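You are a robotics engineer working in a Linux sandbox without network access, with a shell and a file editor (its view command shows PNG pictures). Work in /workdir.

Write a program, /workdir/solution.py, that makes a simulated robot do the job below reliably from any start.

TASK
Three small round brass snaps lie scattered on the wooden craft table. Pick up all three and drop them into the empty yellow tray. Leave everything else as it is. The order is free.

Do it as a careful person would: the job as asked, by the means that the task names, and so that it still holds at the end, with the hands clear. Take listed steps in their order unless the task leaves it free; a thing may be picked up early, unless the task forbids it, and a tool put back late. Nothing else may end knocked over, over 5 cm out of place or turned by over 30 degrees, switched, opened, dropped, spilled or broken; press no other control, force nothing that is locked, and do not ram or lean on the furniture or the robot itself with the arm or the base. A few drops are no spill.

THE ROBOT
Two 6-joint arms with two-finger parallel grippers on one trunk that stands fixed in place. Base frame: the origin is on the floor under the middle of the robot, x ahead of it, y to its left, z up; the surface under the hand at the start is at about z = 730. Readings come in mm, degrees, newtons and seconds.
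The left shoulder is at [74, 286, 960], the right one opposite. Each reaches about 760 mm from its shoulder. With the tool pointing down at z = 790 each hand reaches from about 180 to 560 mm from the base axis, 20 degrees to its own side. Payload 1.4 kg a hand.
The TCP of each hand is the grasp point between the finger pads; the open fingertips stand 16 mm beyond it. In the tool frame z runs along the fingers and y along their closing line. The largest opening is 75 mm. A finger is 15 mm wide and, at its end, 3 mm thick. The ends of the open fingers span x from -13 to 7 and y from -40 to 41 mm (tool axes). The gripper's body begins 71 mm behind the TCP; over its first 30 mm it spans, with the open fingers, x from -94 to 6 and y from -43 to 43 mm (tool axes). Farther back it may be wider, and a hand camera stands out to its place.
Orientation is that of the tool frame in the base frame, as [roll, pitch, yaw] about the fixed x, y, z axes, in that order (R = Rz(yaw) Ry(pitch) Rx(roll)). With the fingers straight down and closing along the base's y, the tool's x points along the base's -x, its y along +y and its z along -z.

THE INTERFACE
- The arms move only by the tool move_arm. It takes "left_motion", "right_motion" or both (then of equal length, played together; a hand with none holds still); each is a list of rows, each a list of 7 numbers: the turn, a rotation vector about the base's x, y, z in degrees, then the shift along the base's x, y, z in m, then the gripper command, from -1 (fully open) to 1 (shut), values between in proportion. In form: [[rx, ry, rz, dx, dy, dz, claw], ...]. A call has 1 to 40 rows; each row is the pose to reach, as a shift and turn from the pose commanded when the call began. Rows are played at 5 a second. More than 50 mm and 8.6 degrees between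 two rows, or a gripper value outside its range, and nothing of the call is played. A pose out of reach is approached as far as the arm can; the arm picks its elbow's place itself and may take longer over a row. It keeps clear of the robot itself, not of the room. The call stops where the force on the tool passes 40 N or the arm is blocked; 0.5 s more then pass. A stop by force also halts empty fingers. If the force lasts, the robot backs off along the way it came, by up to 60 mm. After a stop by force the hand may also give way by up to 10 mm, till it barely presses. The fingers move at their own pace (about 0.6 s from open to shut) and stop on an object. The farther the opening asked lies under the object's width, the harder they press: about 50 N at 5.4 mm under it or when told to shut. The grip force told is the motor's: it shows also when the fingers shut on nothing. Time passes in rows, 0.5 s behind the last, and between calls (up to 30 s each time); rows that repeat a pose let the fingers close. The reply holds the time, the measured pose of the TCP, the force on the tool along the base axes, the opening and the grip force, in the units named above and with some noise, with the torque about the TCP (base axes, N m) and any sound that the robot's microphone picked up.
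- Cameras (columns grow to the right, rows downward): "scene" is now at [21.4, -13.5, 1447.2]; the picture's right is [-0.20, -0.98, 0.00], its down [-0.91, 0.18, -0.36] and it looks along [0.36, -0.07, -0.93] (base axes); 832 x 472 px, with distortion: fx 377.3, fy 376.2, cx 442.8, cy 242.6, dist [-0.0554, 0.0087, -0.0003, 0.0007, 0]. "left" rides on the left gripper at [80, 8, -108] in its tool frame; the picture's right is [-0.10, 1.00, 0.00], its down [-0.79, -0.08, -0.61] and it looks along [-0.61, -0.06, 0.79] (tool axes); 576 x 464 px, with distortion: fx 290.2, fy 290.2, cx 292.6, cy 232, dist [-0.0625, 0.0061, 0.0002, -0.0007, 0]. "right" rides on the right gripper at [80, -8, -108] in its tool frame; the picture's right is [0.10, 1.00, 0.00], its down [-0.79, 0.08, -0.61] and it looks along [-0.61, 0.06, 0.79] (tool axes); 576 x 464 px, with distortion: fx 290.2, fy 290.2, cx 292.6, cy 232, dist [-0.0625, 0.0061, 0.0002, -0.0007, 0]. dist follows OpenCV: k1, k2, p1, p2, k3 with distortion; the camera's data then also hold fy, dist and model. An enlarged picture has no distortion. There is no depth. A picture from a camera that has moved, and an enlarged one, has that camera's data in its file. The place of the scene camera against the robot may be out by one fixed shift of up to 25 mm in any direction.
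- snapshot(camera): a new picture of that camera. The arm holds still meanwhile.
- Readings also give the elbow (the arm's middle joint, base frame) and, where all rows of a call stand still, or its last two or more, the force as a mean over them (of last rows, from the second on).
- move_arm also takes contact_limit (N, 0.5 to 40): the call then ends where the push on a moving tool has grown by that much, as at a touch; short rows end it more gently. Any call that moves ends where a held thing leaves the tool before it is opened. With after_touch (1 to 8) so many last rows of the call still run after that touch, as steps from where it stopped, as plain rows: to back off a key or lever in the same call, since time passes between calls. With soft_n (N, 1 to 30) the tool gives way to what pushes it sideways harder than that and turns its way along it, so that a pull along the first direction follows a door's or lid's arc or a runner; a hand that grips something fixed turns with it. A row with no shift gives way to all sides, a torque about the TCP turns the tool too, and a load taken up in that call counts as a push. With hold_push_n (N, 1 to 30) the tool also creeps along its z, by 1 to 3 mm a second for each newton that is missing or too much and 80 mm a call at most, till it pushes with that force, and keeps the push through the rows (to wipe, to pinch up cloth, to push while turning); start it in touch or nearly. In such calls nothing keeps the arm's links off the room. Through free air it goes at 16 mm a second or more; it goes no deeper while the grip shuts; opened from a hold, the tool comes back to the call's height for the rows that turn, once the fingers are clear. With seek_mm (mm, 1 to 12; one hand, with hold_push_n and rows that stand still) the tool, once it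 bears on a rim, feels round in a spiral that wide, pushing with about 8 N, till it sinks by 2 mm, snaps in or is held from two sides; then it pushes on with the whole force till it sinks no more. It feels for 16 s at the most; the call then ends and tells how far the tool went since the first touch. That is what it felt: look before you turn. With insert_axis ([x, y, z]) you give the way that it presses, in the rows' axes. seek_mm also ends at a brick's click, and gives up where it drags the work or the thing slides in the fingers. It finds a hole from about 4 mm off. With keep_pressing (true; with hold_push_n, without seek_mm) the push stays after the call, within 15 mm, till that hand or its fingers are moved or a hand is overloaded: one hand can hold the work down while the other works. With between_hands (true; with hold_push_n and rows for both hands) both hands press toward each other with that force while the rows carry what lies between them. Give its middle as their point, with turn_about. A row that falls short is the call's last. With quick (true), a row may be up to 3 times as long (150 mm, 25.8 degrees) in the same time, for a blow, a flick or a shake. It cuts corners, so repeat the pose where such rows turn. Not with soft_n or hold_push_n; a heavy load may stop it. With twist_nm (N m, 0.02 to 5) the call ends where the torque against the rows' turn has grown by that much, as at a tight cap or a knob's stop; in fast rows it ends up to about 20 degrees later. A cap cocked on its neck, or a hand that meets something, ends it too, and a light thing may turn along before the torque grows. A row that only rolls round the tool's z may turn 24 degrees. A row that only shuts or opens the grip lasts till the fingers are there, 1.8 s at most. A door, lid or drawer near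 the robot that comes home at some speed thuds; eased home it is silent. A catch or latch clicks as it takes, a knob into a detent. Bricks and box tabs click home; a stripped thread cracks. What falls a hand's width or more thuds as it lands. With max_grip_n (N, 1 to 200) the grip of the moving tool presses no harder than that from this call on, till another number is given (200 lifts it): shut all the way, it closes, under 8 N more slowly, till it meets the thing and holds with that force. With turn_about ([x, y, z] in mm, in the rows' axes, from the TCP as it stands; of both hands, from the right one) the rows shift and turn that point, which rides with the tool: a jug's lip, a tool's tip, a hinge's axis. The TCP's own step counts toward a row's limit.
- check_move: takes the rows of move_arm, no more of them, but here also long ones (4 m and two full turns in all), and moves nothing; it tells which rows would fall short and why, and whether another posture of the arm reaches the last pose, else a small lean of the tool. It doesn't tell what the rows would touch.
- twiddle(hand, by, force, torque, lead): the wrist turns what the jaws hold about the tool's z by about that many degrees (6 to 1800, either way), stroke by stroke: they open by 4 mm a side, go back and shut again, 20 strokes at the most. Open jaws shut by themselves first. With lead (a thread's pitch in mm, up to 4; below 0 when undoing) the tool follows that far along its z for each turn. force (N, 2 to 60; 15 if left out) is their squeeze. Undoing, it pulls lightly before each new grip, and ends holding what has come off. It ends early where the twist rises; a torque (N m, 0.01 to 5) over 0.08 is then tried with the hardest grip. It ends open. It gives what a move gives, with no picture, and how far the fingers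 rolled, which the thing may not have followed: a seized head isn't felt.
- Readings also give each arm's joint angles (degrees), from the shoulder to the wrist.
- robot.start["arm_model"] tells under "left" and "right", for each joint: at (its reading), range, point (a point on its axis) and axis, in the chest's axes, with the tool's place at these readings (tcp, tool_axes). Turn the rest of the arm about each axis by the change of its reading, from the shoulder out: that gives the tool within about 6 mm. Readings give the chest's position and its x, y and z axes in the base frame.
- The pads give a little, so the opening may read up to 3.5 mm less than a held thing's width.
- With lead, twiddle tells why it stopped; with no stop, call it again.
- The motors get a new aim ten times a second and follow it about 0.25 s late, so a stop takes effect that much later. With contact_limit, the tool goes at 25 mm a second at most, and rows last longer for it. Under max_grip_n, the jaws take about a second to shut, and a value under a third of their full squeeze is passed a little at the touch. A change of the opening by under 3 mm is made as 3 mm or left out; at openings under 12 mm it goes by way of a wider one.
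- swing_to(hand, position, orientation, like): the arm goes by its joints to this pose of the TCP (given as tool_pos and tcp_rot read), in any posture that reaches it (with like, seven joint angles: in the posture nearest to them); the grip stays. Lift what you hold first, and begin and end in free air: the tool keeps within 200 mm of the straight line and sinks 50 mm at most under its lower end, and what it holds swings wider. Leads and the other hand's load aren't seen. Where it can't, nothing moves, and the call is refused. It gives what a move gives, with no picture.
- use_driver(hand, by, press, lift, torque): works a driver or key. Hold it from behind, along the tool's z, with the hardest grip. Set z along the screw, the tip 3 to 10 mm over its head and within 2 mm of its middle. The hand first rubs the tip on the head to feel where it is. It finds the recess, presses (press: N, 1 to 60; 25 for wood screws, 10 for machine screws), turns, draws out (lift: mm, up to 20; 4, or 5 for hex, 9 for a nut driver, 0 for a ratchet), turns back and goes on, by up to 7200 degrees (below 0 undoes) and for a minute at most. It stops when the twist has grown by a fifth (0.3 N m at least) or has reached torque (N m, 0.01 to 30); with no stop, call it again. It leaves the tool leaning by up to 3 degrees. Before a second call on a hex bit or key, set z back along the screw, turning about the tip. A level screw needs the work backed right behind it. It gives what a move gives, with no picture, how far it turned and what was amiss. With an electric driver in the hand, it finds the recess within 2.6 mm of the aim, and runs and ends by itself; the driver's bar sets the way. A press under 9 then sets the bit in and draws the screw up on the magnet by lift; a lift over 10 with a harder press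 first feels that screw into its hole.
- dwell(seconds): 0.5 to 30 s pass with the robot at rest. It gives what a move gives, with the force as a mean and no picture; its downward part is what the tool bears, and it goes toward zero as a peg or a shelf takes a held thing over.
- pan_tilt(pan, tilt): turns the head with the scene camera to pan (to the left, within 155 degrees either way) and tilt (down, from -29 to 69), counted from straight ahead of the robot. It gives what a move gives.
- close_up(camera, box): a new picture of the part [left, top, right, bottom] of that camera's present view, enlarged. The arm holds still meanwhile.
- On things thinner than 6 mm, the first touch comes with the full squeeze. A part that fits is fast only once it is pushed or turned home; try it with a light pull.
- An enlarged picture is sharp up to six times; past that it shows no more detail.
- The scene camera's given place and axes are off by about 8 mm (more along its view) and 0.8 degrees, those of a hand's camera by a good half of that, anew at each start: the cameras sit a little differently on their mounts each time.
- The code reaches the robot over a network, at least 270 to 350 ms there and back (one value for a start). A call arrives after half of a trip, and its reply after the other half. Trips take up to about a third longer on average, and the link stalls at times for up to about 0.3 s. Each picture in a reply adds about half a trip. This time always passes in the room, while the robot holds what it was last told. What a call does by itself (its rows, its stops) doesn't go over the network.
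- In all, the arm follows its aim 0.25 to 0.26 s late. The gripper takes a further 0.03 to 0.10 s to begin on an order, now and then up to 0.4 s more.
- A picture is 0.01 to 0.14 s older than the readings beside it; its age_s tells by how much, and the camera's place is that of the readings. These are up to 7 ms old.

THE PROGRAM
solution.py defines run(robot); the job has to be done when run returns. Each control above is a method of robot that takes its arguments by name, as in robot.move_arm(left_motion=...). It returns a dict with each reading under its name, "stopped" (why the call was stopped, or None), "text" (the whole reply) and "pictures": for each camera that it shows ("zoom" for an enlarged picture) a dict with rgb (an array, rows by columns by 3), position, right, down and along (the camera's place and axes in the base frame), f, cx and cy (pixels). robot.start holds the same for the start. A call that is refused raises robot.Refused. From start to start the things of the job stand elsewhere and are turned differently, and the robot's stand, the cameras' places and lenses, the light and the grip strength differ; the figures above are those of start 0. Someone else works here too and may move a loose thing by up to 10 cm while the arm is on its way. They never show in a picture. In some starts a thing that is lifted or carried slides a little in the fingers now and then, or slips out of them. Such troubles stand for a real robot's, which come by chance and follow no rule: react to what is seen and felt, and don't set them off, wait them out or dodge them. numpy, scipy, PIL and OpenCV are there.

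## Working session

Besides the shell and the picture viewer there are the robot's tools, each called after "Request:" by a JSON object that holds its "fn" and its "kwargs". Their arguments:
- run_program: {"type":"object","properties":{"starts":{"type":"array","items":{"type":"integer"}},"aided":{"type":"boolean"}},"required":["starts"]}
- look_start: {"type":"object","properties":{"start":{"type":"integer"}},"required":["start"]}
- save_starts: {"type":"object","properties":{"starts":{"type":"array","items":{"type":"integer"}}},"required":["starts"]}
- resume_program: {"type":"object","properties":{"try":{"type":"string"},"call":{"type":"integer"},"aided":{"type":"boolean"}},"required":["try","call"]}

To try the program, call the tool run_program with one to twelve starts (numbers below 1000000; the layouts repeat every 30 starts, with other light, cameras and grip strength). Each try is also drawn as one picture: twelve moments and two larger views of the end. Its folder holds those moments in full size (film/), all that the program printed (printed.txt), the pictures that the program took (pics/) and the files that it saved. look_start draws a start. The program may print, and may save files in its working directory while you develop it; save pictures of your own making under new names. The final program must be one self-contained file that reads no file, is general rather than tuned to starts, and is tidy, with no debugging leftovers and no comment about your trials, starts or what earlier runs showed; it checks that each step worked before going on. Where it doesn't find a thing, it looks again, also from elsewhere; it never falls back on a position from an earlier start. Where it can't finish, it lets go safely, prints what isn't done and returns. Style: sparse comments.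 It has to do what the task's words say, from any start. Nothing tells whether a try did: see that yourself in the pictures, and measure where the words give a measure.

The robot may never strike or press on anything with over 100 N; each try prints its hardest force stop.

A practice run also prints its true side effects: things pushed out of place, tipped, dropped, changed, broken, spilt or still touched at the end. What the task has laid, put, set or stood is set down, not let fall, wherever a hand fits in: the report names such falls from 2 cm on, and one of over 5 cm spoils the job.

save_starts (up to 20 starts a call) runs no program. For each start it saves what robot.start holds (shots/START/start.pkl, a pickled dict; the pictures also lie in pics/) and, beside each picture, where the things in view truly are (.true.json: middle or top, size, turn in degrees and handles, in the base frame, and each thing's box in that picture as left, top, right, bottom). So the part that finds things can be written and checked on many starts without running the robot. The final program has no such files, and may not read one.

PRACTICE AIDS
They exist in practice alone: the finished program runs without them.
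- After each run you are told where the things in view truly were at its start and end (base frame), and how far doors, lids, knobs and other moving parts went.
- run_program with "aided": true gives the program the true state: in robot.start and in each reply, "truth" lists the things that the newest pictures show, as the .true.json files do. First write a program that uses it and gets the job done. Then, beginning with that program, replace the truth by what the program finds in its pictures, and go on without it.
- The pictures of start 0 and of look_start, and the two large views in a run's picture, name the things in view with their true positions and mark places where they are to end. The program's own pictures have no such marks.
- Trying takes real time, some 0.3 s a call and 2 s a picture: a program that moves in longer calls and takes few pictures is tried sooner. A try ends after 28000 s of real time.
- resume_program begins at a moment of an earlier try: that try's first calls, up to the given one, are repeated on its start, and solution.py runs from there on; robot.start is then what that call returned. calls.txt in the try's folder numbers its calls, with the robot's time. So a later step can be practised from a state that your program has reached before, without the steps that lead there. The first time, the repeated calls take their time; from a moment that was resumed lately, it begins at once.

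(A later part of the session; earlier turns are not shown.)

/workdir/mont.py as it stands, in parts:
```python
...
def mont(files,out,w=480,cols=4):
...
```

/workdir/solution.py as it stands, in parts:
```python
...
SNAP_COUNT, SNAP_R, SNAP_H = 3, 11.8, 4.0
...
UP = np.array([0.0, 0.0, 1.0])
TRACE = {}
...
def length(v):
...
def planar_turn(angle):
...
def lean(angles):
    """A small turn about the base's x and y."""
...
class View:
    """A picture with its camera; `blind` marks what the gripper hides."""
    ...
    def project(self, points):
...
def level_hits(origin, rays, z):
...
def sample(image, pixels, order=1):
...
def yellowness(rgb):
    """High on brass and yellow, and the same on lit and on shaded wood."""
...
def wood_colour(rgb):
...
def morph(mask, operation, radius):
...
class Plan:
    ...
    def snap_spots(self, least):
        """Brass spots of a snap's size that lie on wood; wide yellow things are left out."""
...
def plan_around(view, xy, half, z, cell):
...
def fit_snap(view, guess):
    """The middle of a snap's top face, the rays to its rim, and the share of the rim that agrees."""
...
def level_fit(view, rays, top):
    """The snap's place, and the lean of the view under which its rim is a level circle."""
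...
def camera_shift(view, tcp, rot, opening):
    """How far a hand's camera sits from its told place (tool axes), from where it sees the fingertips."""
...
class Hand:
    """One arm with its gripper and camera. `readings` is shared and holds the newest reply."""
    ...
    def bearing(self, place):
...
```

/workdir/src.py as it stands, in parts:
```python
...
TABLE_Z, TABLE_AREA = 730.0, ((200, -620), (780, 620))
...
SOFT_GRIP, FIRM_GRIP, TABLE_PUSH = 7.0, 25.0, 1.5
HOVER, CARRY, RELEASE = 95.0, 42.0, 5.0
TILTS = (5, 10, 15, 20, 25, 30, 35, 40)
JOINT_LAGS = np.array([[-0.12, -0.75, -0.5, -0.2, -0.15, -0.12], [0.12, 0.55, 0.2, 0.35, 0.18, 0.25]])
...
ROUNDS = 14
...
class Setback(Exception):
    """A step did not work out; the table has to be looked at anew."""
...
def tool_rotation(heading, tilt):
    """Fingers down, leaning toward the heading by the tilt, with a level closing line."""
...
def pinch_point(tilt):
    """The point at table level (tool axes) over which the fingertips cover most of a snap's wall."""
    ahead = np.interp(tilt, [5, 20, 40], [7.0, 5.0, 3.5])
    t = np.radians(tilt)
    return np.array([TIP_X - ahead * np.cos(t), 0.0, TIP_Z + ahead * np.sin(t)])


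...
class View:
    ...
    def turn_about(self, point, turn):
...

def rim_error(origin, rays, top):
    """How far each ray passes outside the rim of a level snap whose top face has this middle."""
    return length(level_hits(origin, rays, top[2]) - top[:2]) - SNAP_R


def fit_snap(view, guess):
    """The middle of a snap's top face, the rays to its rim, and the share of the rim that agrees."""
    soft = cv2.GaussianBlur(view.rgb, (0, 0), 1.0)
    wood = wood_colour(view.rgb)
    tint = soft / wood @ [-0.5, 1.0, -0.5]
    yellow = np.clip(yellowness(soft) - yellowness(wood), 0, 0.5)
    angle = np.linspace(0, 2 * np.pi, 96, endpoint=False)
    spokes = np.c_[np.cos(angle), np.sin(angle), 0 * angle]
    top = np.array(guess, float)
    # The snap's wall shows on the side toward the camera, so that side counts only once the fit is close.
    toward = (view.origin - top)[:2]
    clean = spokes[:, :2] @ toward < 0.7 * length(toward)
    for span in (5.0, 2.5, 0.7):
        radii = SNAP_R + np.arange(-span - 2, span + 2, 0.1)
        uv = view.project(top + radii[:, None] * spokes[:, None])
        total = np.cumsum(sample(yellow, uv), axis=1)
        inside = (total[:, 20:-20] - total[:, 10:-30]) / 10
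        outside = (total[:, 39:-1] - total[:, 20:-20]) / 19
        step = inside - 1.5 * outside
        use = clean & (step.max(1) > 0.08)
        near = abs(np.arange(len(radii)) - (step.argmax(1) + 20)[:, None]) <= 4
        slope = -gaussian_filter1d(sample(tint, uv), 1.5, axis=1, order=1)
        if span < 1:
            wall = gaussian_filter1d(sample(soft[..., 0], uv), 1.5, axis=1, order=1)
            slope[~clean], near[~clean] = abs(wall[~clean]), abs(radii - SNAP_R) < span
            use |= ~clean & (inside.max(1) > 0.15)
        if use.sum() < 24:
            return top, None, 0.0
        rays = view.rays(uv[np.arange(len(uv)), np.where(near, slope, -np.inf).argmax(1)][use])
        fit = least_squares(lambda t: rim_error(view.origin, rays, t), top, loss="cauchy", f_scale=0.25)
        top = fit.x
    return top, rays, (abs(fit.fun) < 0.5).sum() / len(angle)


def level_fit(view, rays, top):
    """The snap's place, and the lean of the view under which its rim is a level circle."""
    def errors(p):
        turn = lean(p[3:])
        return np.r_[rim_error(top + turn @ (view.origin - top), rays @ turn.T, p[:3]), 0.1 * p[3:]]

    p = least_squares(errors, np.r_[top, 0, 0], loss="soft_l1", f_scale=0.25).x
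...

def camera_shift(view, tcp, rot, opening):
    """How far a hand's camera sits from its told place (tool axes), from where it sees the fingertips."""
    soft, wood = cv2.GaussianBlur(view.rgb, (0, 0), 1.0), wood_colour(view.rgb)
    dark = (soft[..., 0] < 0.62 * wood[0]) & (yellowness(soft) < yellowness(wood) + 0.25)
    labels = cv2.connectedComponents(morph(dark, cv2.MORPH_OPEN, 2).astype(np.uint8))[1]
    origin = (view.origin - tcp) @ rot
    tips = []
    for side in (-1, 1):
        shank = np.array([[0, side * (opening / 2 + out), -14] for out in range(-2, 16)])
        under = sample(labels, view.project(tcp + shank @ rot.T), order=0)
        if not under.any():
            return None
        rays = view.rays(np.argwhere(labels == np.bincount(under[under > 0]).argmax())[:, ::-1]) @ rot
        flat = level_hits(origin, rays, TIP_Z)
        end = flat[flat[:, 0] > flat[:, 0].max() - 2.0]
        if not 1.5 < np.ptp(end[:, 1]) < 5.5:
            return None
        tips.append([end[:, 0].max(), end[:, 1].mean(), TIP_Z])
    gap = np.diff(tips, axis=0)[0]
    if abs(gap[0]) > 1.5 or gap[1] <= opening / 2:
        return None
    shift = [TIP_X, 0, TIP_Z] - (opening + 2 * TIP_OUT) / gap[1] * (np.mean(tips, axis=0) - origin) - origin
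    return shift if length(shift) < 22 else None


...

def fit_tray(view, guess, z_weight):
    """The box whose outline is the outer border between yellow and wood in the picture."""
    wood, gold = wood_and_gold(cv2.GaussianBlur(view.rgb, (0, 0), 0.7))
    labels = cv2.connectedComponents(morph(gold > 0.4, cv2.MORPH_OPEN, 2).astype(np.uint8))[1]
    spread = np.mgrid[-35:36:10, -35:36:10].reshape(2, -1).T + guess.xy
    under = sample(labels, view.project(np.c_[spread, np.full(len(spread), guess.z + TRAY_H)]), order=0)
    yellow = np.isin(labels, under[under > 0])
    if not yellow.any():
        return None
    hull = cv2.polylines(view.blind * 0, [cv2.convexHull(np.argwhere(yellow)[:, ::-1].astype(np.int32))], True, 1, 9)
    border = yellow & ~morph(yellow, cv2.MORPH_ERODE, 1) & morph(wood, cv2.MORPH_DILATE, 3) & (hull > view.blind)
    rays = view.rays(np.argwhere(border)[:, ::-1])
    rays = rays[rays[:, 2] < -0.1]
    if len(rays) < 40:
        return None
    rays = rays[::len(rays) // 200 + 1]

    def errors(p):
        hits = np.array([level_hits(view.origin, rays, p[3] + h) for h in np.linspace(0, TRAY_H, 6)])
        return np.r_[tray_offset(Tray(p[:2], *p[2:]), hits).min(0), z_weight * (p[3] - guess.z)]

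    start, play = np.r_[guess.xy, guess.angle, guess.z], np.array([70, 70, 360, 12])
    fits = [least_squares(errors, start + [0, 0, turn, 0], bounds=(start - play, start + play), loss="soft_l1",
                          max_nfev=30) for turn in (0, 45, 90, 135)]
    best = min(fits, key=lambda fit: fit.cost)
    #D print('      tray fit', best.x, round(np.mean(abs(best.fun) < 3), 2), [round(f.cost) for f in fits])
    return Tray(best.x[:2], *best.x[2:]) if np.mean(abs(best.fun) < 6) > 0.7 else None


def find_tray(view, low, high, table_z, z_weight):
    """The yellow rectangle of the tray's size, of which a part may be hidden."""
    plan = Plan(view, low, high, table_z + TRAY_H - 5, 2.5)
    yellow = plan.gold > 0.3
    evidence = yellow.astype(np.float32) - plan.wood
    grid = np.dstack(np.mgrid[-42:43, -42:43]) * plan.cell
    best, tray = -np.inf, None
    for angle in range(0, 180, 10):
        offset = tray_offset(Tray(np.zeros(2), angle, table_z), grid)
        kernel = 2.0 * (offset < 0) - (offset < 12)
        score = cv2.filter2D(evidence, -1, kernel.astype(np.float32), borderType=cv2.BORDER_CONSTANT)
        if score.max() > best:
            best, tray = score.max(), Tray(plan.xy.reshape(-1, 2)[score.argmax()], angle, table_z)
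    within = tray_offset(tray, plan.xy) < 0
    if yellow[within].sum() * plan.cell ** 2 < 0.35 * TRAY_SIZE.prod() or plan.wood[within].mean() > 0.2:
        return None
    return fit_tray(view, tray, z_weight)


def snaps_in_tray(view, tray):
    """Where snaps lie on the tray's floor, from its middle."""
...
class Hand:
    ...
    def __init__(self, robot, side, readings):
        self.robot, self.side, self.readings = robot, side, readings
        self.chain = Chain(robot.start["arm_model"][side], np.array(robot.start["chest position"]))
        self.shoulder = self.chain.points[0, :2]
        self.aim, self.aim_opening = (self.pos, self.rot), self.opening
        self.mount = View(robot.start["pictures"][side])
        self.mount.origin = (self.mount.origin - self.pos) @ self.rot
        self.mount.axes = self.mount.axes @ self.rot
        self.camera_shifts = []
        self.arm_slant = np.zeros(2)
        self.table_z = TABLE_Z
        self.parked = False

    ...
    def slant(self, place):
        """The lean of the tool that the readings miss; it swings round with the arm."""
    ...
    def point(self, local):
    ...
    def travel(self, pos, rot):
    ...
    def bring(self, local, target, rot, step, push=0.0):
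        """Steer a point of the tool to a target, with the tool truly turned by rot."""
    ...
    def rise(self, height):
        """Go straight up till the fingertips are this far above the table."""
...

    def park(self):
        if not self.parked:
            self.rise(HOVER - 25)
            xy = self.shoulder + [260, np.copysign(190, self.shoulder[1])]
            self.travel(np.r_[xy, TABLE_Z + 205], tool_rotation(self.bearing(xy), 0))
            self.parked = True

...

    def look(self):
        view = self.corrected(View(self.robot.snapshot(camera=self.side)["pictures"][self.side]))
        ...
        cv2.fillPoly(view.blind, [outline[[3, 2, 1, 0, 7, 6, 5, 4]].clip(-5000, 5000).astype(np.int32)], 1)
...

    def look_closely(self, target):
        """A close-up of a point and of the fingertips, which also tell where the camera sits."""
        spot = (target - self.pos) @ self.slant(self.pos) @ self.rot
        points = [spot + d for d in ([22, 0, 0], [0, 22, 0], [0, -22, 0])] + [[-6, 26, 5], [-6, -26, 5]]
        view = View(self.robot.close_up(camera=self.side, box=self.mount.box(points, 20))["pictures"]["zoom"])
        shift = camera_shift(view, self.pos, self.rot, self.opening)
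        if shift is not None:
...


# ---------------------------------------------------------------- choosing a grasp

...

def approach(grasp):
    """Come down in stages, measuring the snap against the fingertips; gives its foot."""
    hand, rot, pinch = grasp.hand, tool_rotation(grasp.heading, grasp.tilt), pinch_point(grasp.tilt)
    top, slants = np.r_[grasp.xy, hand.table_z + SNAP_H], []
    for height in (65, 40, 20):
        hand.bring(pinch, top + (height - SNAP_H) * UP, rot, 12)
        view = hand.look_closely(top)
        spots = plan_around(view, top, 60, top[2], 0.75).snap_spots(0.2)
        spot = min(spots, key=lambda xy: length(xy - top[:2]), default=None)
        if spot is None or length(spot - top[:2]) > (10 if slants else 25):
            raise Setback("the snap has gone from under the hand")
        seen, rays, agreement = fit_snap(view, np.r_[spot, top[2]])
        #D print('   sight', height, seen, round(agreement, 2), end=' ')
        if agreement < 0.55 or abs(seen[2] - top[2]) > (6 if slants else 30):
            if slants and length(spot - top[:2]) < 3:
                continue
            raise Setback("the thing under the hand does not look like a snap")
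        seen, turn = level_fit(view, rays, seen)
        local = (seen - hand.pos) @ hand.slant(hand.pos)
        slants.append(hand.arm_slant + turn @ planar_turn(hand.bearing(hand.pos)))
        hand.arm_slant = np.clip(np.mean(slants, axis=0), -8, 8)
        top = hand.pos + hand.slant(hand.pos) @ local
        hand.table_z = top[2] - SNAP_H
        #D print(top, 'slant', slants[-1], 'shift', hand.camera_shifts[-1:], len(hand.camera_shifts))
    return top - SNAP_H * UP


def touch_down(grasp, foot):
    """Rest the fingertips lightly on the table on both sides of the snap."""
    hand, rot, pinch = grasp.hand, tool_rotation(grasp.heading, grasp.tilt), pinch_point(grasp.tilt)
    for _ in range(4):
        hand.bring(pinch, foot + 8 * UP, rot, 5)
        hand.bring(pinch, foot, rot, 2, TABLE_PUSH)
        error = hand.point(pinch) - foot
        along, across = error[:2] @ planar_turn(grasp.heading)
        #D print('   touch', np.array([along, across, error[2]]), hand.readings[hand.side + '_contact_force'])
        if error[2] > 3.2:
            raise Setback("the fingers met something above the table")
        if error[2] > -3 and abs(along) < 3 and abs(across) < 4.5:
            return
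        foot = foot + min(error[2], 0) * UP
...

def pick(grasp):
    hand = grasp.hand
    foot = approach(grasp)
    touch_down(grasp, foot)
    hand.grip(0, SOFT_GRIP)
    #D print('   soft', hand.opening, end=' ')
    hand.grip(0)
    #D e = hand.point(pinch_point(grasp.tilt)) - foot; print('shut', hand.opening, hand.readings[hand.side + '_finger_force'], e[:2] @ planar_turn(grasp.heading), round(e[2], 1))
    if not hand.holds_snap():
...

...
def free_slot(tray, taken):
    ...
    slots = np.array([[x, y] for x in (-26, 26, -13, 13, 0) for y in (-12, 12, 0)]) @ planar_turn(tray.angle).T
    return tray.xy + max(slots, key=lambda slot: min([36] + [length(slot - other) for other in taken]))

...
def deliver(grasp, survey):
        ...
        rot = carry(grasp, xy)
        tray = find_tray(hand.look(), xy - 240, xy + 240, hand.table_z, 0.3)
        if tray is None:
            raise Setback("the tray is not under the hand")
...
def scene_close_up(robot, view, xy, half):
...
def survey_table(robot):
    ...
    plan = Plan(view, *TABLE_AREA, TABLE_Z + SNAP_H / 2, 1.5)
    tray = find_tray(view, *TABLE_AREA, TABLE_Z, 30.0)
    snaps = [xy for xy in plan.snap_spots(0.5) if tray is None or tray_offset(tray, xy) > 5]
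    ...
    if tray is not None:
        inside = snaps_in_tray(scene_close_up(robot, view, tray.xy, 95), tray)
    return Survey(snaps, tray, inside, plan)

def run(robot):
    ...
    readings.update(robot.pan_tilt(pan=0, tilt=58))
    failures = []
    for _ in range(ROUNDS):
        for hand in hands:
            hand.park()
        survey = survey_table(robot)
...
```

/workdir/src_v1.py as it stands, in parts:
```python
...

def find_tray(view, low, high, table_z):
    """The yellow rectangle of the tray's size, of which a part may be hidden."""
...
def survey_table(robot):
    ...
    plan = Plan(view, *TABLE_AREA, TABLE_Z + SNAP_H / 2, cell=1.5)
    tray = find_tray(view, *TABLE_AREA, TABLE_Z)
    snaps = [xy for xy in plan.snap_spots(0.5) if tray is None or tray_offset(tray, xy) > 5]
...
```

View /workdir/pics/m.png

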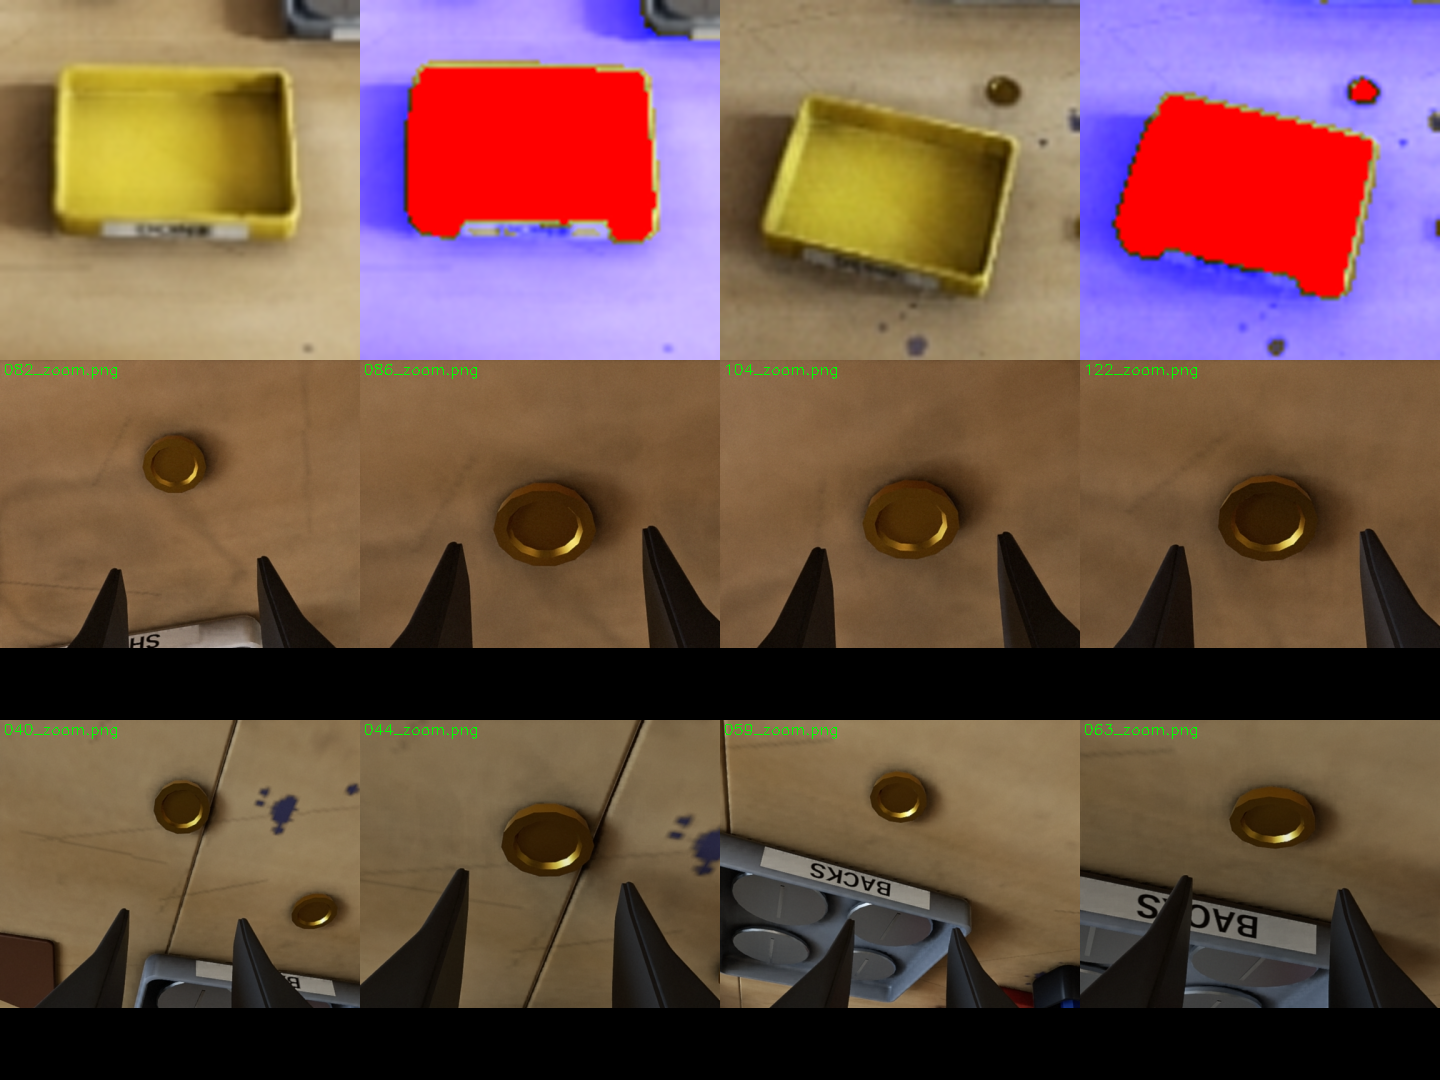

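```bash
cd /workdir && cat > t7.py <<'EOF'
import pickle,numpy as np,cv2,sys,glob
import solution as S
from solution import *
def load(dirs):
  for d in dirs:
    L=pickle.load(open(d+'/log.pkl','rb'));rd=dict(L[0][2])
    class R: start=L[0][2]
    H={s:S.Hand(R,s,rd) for s in('left','right')};items=[]
    for i,(n,k,r) in enumerate(L):
        if n=='move_arm': rd.update(r)
        if n=='close_up' and k['camera']!='scene':
            h=H[k['camera']]
            if h.opening<33: continue
            v=S.View(r['pictures']['zoom']);sh=S.camera_shift(v,h.pos,h.rot,h.opening)
            if sh is not None: h.camera_shifts.append(sh)
            items.append((i,h,v,h.pos,h.rot,h.opening,sh))
    for i,h,v,pos,rot,op,sh in items:
        if h.camera_shifts: v.origin=v.origin+rot@np.median(h.camera_shifts,axis=0)
        yield d,i,h,v,pos,rot,op,sh
if __name__=='__main__':
  out=[]
  for d,i,h,v,pos,rot,op,sh in load(['runs/006_start0','runs/006_start11','runs/007_start0','runs/007_start11','runs/008_start0','runs/008_start11']):
    tip=pos+rot@[6,0,16]
    if tip[2]<744: continue
    spots=plan_around(v,tip,60,734,.75).snap_spots(.2)
    if not spots: continue
    sp=min(spots,key=lambda xy:length(xy-tip[:2]))
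    v.rgb=v.rgb.astype(np.uint8)
    out.append((d[5:],i,h.side,h.bearing(pos),v,pos,rot,np.r_[sp,734]))
  pickle.dump(out,open('sights.pkl','wb'));print(len(out))
EOF
python3 t7.py
cat > t8.py <<'EOF'
import pickle,numpy as np,cv2,sys,copy
from solution import *
def outline_error(origin, rays, top):
    return np.min([length(level_hits(origin, rays, top[2] - drop) - top[:2]) for drop in (0, SNAP_H / 2, SNAP_H)], axis=0) - SNAP_R
def fit2(view, guess):
    soft = cv2.GaussianBlur(view.rgb, (0, 0), 1.0)
    wood = wood_colour(view.rgb)
    yellow = np.clip(yellowness(soft) - yellowness(wood), 0, 0.5)
    tint = soft / wood @ [-0.5, 1.0, -0.5]
    angle = np.linspace(0, 2 * np.pi, 96, endpoint=False)
    spokes = np.c_[np.cos(angle), np.sin(angle), 0 * angle]
    near_side = spokes @ (view.origin - guess) > 0
    p = np.r_[guess, 0, 0]
    def errors(p):
        turn = lean(p[3:])
        return np.r_[outline_error(p[:3] + turn @ (view.origin - p[:3]), rays @ turn.T, p[:3]), 0.1 * p[3:]]
    for span in (5.0, 2.0):
        radii = SNAP_R + np.arange(-span - 2, span + 2, 0.1)
        uv = view.project(p[:3] + (radii[:, None] * spokes[:, None] - SNAP_H * near_side[:, None, None] * UP) @ lean(p[3:]))
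        total = np.cumsum(sample(yellow, uv), axis=1)
        inside = (total[:, 20:-20] - total[:, 10:-30]) / 10
        outside = (total[:, 39:-1] - total[:, 20:-20]) / 19
        step = inside - 1.5 * outside
        use = step.max(1) > 0.08
        near = abs(np.arange(len(radii)) - (step.argmax(1) + 20)[:, None]) <= 4
        slope = -gaussian_filter1d(sample(tint if MODE else yellow, uv), 1.5, axis=1, order=1)
        if use.sum() < 24: return p[:3], p[3:], 0, None
        px = uv[np.arange(len(uv)), np.where(near, slope, -np.inf).argmax(1)][use]
        rays = view.rays(px)
        fit = least_squares(errors, p, loss="cauchy", f_scale=0.25); p = fit.x
    return p[:3], p[3:], (abs(fit.fun[:-2]) < 0.5).sum() / 96, px
D=pickle.load(open('sights.pkl','rb'));G={}
for d,i,side,b,v,pos,rot,g in D:
    v.rgb=v.rgb.astype(np.float32);row=[]
    seen,rays,ag=fit_snap(v,g);t,l=level_fit(v,rays,seen) if rays is not None else (seen,np.zeros(2))
    row.append([*(l@planar_turn(b)),length(t-v.origin),ag])
    for MODE in(0,1):
        t,l,ag,px=fit2(v,g);row.append([*(l@planar_turn(b)),length(t-v.origin),ag])
    ang=np.degrees(np.arccos((v.origin-t)[2]/length(t-v.origin)))
    G.setdefault((d.split('_')[1],side,int(ang//12)*12),[]).append(row)
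np.set_printoptions(precision=1,suppress=True,linewidth=200)
for k in sorted(G):
    a=np.array(G[k]);print(k,len(a),*[f'| {np.median(a[:,m,:2],0)} sd{a[:,m,:2].std(0)} dr {np.median(a[:,m,2]-a[:,0,2]):.1f} ag {a[:,m,3].min():.2f}' for m in range(3)])
EOF
python3 t8.py
```

```text
124
('start0', 'left', 12) 4 | [-1.2 -2.2] sd[4.5 2. ] dr 0.0 ag 0.55 | [ -4.7 -13.7] sd[ 2.2 16.8] dr 1.7 ag 0.49 | [ -4.1 -12.2] sd[7.1 6.7] dr 4.4 ag 0.48
('start0', 'left', 24) 10 | [-0.9 -1.8] sd[0.8 1.6] dr 0.0 ag 0.83 | [-1.1 -9.4] sd[1.9 1.4] dr 3.8 ag 0.84 | [-2.5 -8.9] sd[2.1 1.3] dr 4.7 ag 0.82
('start0', 'left', 36) 2 | [-0.5  1. ] sd[0.8 0.1] dr 0.0 ag 0.88 | [-3.3 -7.4] sd[0.6 0.6] dr 4.7 ag 0.81 | [-3.1 -7.4] sd[0.3 0.4] dr 4.4 ag 0.85
('start0', 'right', 24) 21 | [1.7 2. ] sd[2.  0.6] dr 0.0 ag 0.53 | [ 2.7 -6.6] sd[2.8 2.5] dr 4.1 ag 0.59 | [ 1.5 -5.7] sd[3.7 1.9] dr 5.0 ag 0.60
('start0', 'right', 36) 14 | [1.7 2. ] sd[0.4 0.1] dr 0.0 ag 0.99 | [ 2.3 -0.7] sd[1.3 0.5] dr 4.8 ag 0.77 | [1.4 0.1] sd[0.7 0.4] dr 4.9 ag 0.79
('start0', 'right', 48) 12 | [1.7 1.7] sd[0.2 0.1] dr 0.0 ag 0.91 | [3.2 1. ] sd[0.4 0.4] dr 6.0 ag 0.80 | [2.1 1.1] sd[0.3 0.3] dr 5.8 ag 0.82
('start0', 'right', 60) 4 | [1.2 1.2] sd[0.1 0.1] dr 0.0 ag 0.80 | [2.5 1.8] sd[0.4 0.1] dr 5.9 ag 0.81 | [2. 2.] sd[0.1 0.1] dr 6.1 ag 0.88
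('start11', 'left', 24) 18 | [0.2 0.9] sd[0.2 0.1] dr 0.0 ag 0.98 | [-0.4 -6.6] sd[0.4 2.5] dr 5.3 ag 0.82 | [-0.7 -2.7] sd[0.4 2.1] dr 4.4 ag 0.83
('start11', 'left', 36) 13 | [0.1 1. ] sd[0.3 0.1] dr 0.0 ag 0.96 | [ 0.1 -1.3] sd[0.6 0.9] dr 5.9 ag 0.77 | [-0.4 -0.5] sd[0.9 0.6] dr 5.7 ag 0.79
('start11', 'left', 48) 11 | [-0.1  1. ] sd[0.2 0.1] dr 0.0 ag 0.97 | [-0.3  0.1] sd[0.5 0.5] dr 6.1 ag 0.77 | [-0.5  0.4] sd[0.4 0.3] dr 6.1 ag 0.79
('start11', 'right', 36) 8 | [0.2 2.9] sd[0.4 0.6] dr 0.0 ag 0.91 | [0.3 2.3] sd[0.7 2.7] dr 6.2 ag 0.81 | [0.2 3.4] sd[0.6 2. ] dr 5.7 ag 0.86
('start11', 'right', 48) 5 | [-0.1  1.6] sd[0.2 0.5] dr 0.0 ag 0.73 | [-0.4  3.5] sd[0.8 0.5] dr 5.1 ag 0.83 | [-0.3  4.1] sd[0.4 0.4] dr 5.7 ag 0.85
('start11', 'right', 60) 2 | [-0.1  1.2] sd[0.3 0.4] dr 0.0 ag 0.73 | [-0.2  4.2] sd[0.  0.1] dr 4.9 ag 0.81 | [-0.4  4.8] sd[0.1 0.2] dr 5.3 ag 0.84
```

```bash
cd /workdir && python3 - <<'EOF'
s=open('src.py').read()
a=s.index('def rim_error'); b=s.index('def camera_shift')
s=s[:a]+'''def fit_snap(view, guess):
    """A snap's top face as a level circle: its middle, the lean that the view needs, and the rim's agreement."""
    soft, wood = cv2.GaussianBlur(view.rgb, (0, 0), 1.0), wood_colour(view.rgb)
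    tint = soft / wood @ [-0.5, 1.0, -0.5]
    yellow = np.clip(yellowness(soft) - yellowness(wood), 0, 0.5)
    angle = np.linspace(0, 2 * np.pi, 96, endpoint=False)
    spokes = np.c_[np.cos(angle), np.sin(angle), 0 * angle]
    toward = (view.origin - guess)[:2] / length((view.origin - guess)[:2])
    # The snap's wall shows on the side toward the camera, so that side counts only once the fit is close.
    clean = spokes[:, :2] @ toward < 0.7

    def rim_rays(p, span):
        radii = SNAP_R + np.arange(-span - 2, span + 2, 0.1)
        uv = view.project(p[:3] + radii[:, None] * spokes[:, None] @ lean(p[3:]))
        total = np.cumsum(sample(yellow, uv), axis=1)
        inside = (total[:, 20:-20] - total[:, 10:-30]) / 10
        step = inside - 1.5 * (total[:, 39:-1] - total[:, 20:-20]) / 19
        use = clean & (step.max(1) > 0.08)
        near = abs(np.arange(len(radii)) - (step.argmax(1) + 20)[:, None]) <= 4
        slope = -gaussian_filter1d(sample(tint, uv), 1.5, axis=1, order=1)
        if span < 1:
            wall = gaussian_filter1d(sample(soft[..., 0], uv), 1.5, axis=1, order=1)
            slope[~clean], near[~clean] = abs(wall[~clean]), abs(radii - SNAP_R) < span
            use |= ~clean & (inside.max(1) > 0.15)
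        return view.rays(uv[np.arange(len(uv)), np.where(near, slope, -np.inf).argmax(1)][use])

    def errors(p, rays, expected, weight):
        turn = lean(p[3:])
        rim = length(level_hits(turn @ (view.origin - p[:3]), rays @ turn.T, 0)) - SNAP_R
        return np.r_[rim, weight * (p[3:] - expected)]

    best, best_score = (np.array(guess, float), np.zeros(2), 0.0), 0.0
    for pitch in (0, -3, 3, -6, 6):
        p = np.r_[guess, planar_turn(90) @ toward * pitch]
        for span, weight in ((5.0, 30), (2.5, 30), (0.7, 0.1), (0.7, 0.1)):
            rays = rim_rays(p, span)
            if len(rays) < 24:
                break
            fit = least_squares(errors, p, args=(rays, p[3:], weight), loss="cauchy", f_scale=0.25, ftol=1e-4)
            p, rim = fit.x, fit.fun[:-2]
        else:
            score = np.exp(-(rim / 0.35) ** 2).sum() - 0.05 * length(p[3:]) ** 2
            if score > best_score:
                best, best_score = (p[:3], p[3:], (abs(rim) < 0.5).sum() / len(spokes)), score
    return best


'''+s[b:]
s=s.replace("seen, rays, agreement = fit_snap","seen, turn, agreement = fit_snap").replace("        seen, turn = level_fit(view, rays, seen)\n","")
open('src.py','w').write(s)
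EOF
python3 build.py; cat > t8.py <<'EOF'
import pickle,numpy as np,cv2,sys,time
from solution import *
D=pickle.load(open('sights.pkl','rb'));G={};t0=time.time()
for d,i,side,b,v,pos,rot,g in D:
    v.rgb=v.rgb.astype(np.float32)
    t,l,ag=fit_snap(v,g)
    ang=np.degrees(np.arccos((v.origin-t)[2]/length(t-v.origin)))
    G.setdefault((d.split('_')[1],side,int(ang//12)*12),[]).append([*(l@planar_turn(b)),ag])
print((time.time()-t0)/len(D))
for k in sorted(G):
    a=np.array(G[k]);print(k,len(a),f'{np.median(a[:,:2],0)} sd{a[:,:2].std(0)} ag {a[:,2].min():.2f} {np.median(a[:,2]):.2f}', a[:,1] if a[:,1].std()>1 else '')
EOF
python3 t8.py
```

```text
0.11270420205208563
('start0', 'left', 12) 4 [-1.3 -3.8] sd[7.3 5.6] ag 0.55 0.93 [-5.  -3.9 -3.6  8.6]
('start0', 'left', 24) 10 [-2.2 -5.5] sd[0.9 1.9] ag 0.92 0.97 [-5.6 -4.7 -1.8 -5.1 -5.5 -0.4 -5.7 -5.9 -6.  -5.9]
('start0', 'left', 36) 2 [-2.3 -5.8] sd[0.  0.1] ag 0.95 0.96 
('start0', 'right', 12) 1 [1.5 1.7] sd[0. 0.] ag 1.00 1.00 
('start0', 'right', 24) 20 [1.  1.5] sd[2.5 0.7] ag 0.58 1.00 
('start0', 'right', 36) 14 [1.6 1.9] sd[0.4 0.3] ag 0.98 1.00 
('start0', 'right', 48) 12 [2.3 2.1] sd[0.3 0.3] ag 0.97 0.98 
('start0', 'right', 60) 4 [2.3 2. ] sd[0.1 0. ] ag 0.97 0.97 
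('start11', 'left', 24) 18 [-0.2  0.5] sd[0.3 0.4] ag 0.97 1.00 
('start11', 'left', 36) 13 [-0.   0.9] sd[0.2 0.6] ag 0.97 0.99 
('start11', 'left', 48) 11 [-0.  1.] sd[0.2 0.1] ag 0.95 0.97 
('start11', 'right', 24) 1 [0.4 4.4] sd[0. 0.] ag 1.00 1.00 
('start11', 'right', 36) 8 [0.3 4.9] sd[0.6 0.3] ag 1.00 1.00 
('start11', 'right', 48) 5 [-0.6  5.3] sd[0.4 0.1] ag 0.93 0.98 
('start11', 'right', 60) 1 [-0.6  5.1] sd[0. 0.] ag 0.95 0.95 
```

```bash
cd /workdir && cat > t9.py <<'EOF'
import pickle,numpy as np,cv2,sys,time
from solution import *
from mont import mont
from t7 import load
D=pickle.load(open('sights.pkl','rb'));ims=[]
for d,i,side,b,v,pos,rot,g in D:
    if 'start0' not in d: continue
    v.rgb=v.rgb.astype(np.float32)
    t,l,ag=fit_snap(v,g);l2=l@planar_turn(b)
    if ag<.9 or (side=='left' and l2[1]>-2.5):
        im=v.rgb[...,::-1].astype(np.uint8).copy();a=np.linspace(0,6.28,60)
        for u in v.project(t+SNAP_R*np.c_[np.cos(a),np.sin(a),0*a]@lean(l)): cv2.circle(im,tuple(int(x) for x in u),1,(0,255,0),-1)
        cv2.putText(im,f'{d} {i} {ag:.2f} {l2.round(1)}',(5,450),0,.8,(0,255,0),2);ims.append(im)
ims=ims[:4];n=0
for d,i,h,v,pos,rot,op,sh in load(['runs/008_start11']):
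    if sh is None and n<4:
        n+=1;soft, wood = cv2.GaussianBlur(v.rgb, (0, 0), 1.0), wood_colour(v.rgb)
        dark = morph((soft[..., 0] < 0.62 * wood[0]) & (yellowness(soft) < yellowness(wood) + 0.25),cv2.MORPH_OPEN,2)
        im=v.rgb[...,::-1].astype(np.uint8).copy();im[dark,0]=200;ims.append(im)
mont(ims,'pics/m.png',360,4)
EOF
python3 t9.py
```

```text
(no output)
```

View /workdir/pics/m.png

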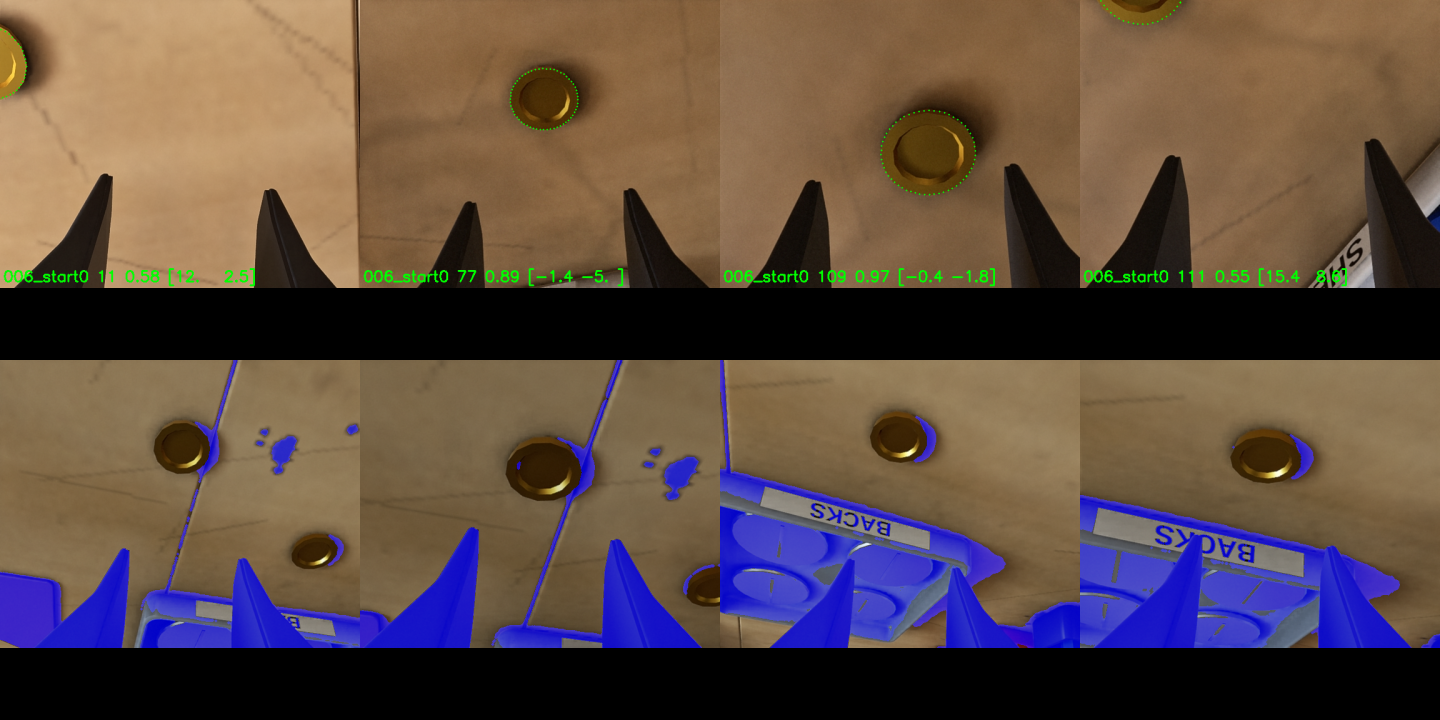

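```bash
cd /workdir && python3 - <<'EOF'
s=open('src.py').read()
s=s.replace("TILTS = (5, 10, 15","TILTS = (10, 15").replace("np.interp(tilt, [5, 20, 40], [7.0, 5.0, 3.5])","np.interp(tilt, [10, 20, 40], [6.5, 5.0, 3.5])")
s=s.replace("        self.camera_shifts = []\n","        self.camera_shift = np.zeros(3)\n")
s=s.replace("def camera_shift(view,","def find_camera_shift(view,")
a=s.index("    def park(self):"); b=s.index("    def look(self):")
s=s[:a]+'''    def stand_by(self, ahead, aside):
        xy = self.shoulder + [ahead, np.copysign(aside, self.shoulder[1])]
        self.travel(np.r_[xy, TABLE_Z + 205], tool_rotation(self.bearing(xy), 0))

    def park(self):
        if not self.parked:
            self.rise(HOVER - 25)
            self.stand_by(260, 190)
            self.parked = True

    def close_up(self, points):
        """A close-up of the fingertips and of some points (tool axes)."""
        box = self.mount.box([[-6, 26, 5], [-6, -26, 5], *points], 20)
        return View(self.robot.close_up(camera=self.side, box=box)["pictures"]["zoom"])

    def calibrate(self):
        """Find where the camera sits, from the fingertips seen against bare wood."""
        shifts = []
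        for ahead, aside in ((230, 0), (230, 60), (230, 130), (190, -60), (290, 60), (260, 190)):
            self.stand_by(ahead, aside)
            shift = find_camera_shift(self.close_up([[18, 0, 16]]), self.pos, self.rot, self.opening)
            #D print('   shift', self.side, shift)
            if shift is not None:
                shifts.append(shift)
                self.camera_shift = np.median(shifts, axis=0)
                if sum(length(np.array(shifts) - self.camera_shift) < 0.8) > 1:
                    return

    def corrected(self, view):
        view.origin = view.origin + self.rot @ self.camera_shift
        view.turn_about(self.pos, self.slant(self.pos))
        return view

'''+s[b:]
a=s.index("    def look_closely"); b=s.index("# ---------------------------------------------------------------- choosing a grasp")
s=s[:a]+'''    def look_closely(self, target):
        spot = (target - self.pos) @ self.slant(self.pos) @ self.rot
        return self.corrected(self.close_up([spot + d for d in ([22, 0, 0], [0, 22, 0], [0, -22, 0])]))


'''+s[b:]
a=s.index("def approach(grasp)"); b=s.index("def pick(grasp)")
s=s[:a]+'''def approach(grasp):
    """Come down in stages, measuring the snap against the fingertips; gives its foot and the line of sight."""
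    hand, rot, pinch = grasp.hand, tool_rotation(grasp.heading, grasp.tilt), pinch_point(grasp.tilt)
    top, stage = np.r_[grasp.xy, hand.table_z + SNAP_H], 0
    for _ in range(len(SIGHT_HEIGHTS) + 2):
        hand.bring(pinch, top + (SIGHT_HEIGHTS[stage] - SNAP_H) * UP, rot, 12)
        view, leeway = hand.look_closely(top), 14 if stage else 30
        spots = plan_around(view, top, 60, top[2], 0.75).snap_spots(0.2)
        spot = min(spots, key=lambda xy: length(xy - top[:2]), default=None)
        if spot is None or length(spot - top[:2]) > leeway:
            raise Setback("the snap has gone from under the hand")
        top[:2] = spot
        seen, turn, agreement = fit_snap(view, top)
        #D print('   sight', SIGHT_HEIGHTS[stage], seen, round(agreement, 2), 'slant', hand.arm_slant + turn @ planar_turn(hand.bearing(hand.pos)))
        if agreement < 0.62 or abs(seen[2] - top[2]) > leeway:
            continue
        local = (seen - hand.pos) @ hand.slant(hand.pos)
        hand.arm_slant = np.clip(hand.arm_slant + 0.7 * turn @ planar_turn(hand.bearing(hand.pos)), -9, 9)
        top = hand.pos + hand.slant(hand.pos) @ local
        hand.table_z = top[2] - SNAP_H
        stage += 1
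        if stage == len(SIGHT_HEIGHTS):
            return top - SNAP_H * UP, seen - view.origin
    raise Setback("the thing under the hand does not look like a snap")


def touch_down(grasp, foot, sight):
    """Rest the fingertips lightly on the table on both sides of the snap."""
    hand, rot, pinch = grasp.hand, tool_rotation(grasp.heading, grasp.tilt), pinch_point(grasp.tilt)
    for _ in range(4):
        hand.bring(pinch, foot + 8 * UP, rot, 5)
        hand.bring(pinch, foot, rot, 2, TABLE_PUSH)
        error = hand.point(pinch) - foot
        along, across = error[:2] @ planar_turn(grasp.heading)
        #D print('   touch', np.array([along, across, error[2]]), hand.readings[hand.side + '_contact_force'])
        #D TRACE['foot'] = foot
        if error[2] > 9:
            raise Setback("the fingers met something above the table")
        if abs(error[2]) > 3:
            # The table is nearer or farther than the snap's size suggested.
            foot = foot + sight * error[2] / sight[2]
            hand.table_z = foot[2]
        elif abs(along) < 3 and abs(across) < 4.5:
            return
        hand.rise(16)
    raise Setback("the fingers do not settle beside the snap")


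'''+s[b:]
s=s.replace("    foot = approach(grasp)\n    touch_down(grasp, foot)\n","    touch_down(grasp, *approach(grasp))\n").replace("pinch_point(grasp.tilt)) - foot; print","pinch_point(grasp.tilt)) - TRACE['foot']; print")
s=s.replace("HOVER, CARRY, RELEASE = 95.0, 42.0, 5.0\n","HOVER, CARRY, RELEASE, SIGHT_HEIGHTS = 95.0, 42.0, 5.0, (65.0, 40.0, 20.0)\n")
s=s.replace("def find_tray(view, low, high, table_z, z_weight):","def find_tray(view, low, high, table_z):").replace("    return fit_tray(view, tray, z_weight)","    return tray")
s=s.replace("def fit_tray(view, guess, z_weight):","def fit_tray(view, guess):").replace("z_weight * (p[3]","0.3 * (p[3]")
s=s.replace('''        tray = find_tray(hand.look(), xy - 240, xy + 240, hand.table_z, 0.3)
''','''        view = hand.look()
        tray = find_tray(view, xy - 240, xy + 240, hand.table_z)
        tray = tray and fit_tray(view, tray)
''')
s=s.replace("*TABLE_AREA, TABLE_Z, 30.0)","*TABLE_AREA, TABLE_Z)")
s=s.replace('''        inside = snaps_in_tray(scene_close_up(robot, view, tray.xy, 95), tray)
''','''        zoom = scene_close_up(robot, view, tray.xy, 100)
        tray = fit_tray(zoom, tray) or tray
        inside = snaps_in_tray(zoom, tray)
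''')
s=s.replace('''    failures = []
    for _ in range(ROUNDS):''','''    failures = []
    for hand in hands:
        hand.calibrate()
    for _ in range(ROUNDS):''')
open('src.py','w').write(s)
EOF
python3 build.py; python3 mont.py pics/m.png 380 4 runs/008_start0/pics/{048,077,140}_zoom.png runs/008_start11/pics/111_zoom.png;python3 -c "
import cv2
i=cv2.imread('pics/m.png');cv2.imwrite('pics/m.png',i[:220])"
```

```text
(no output)
```

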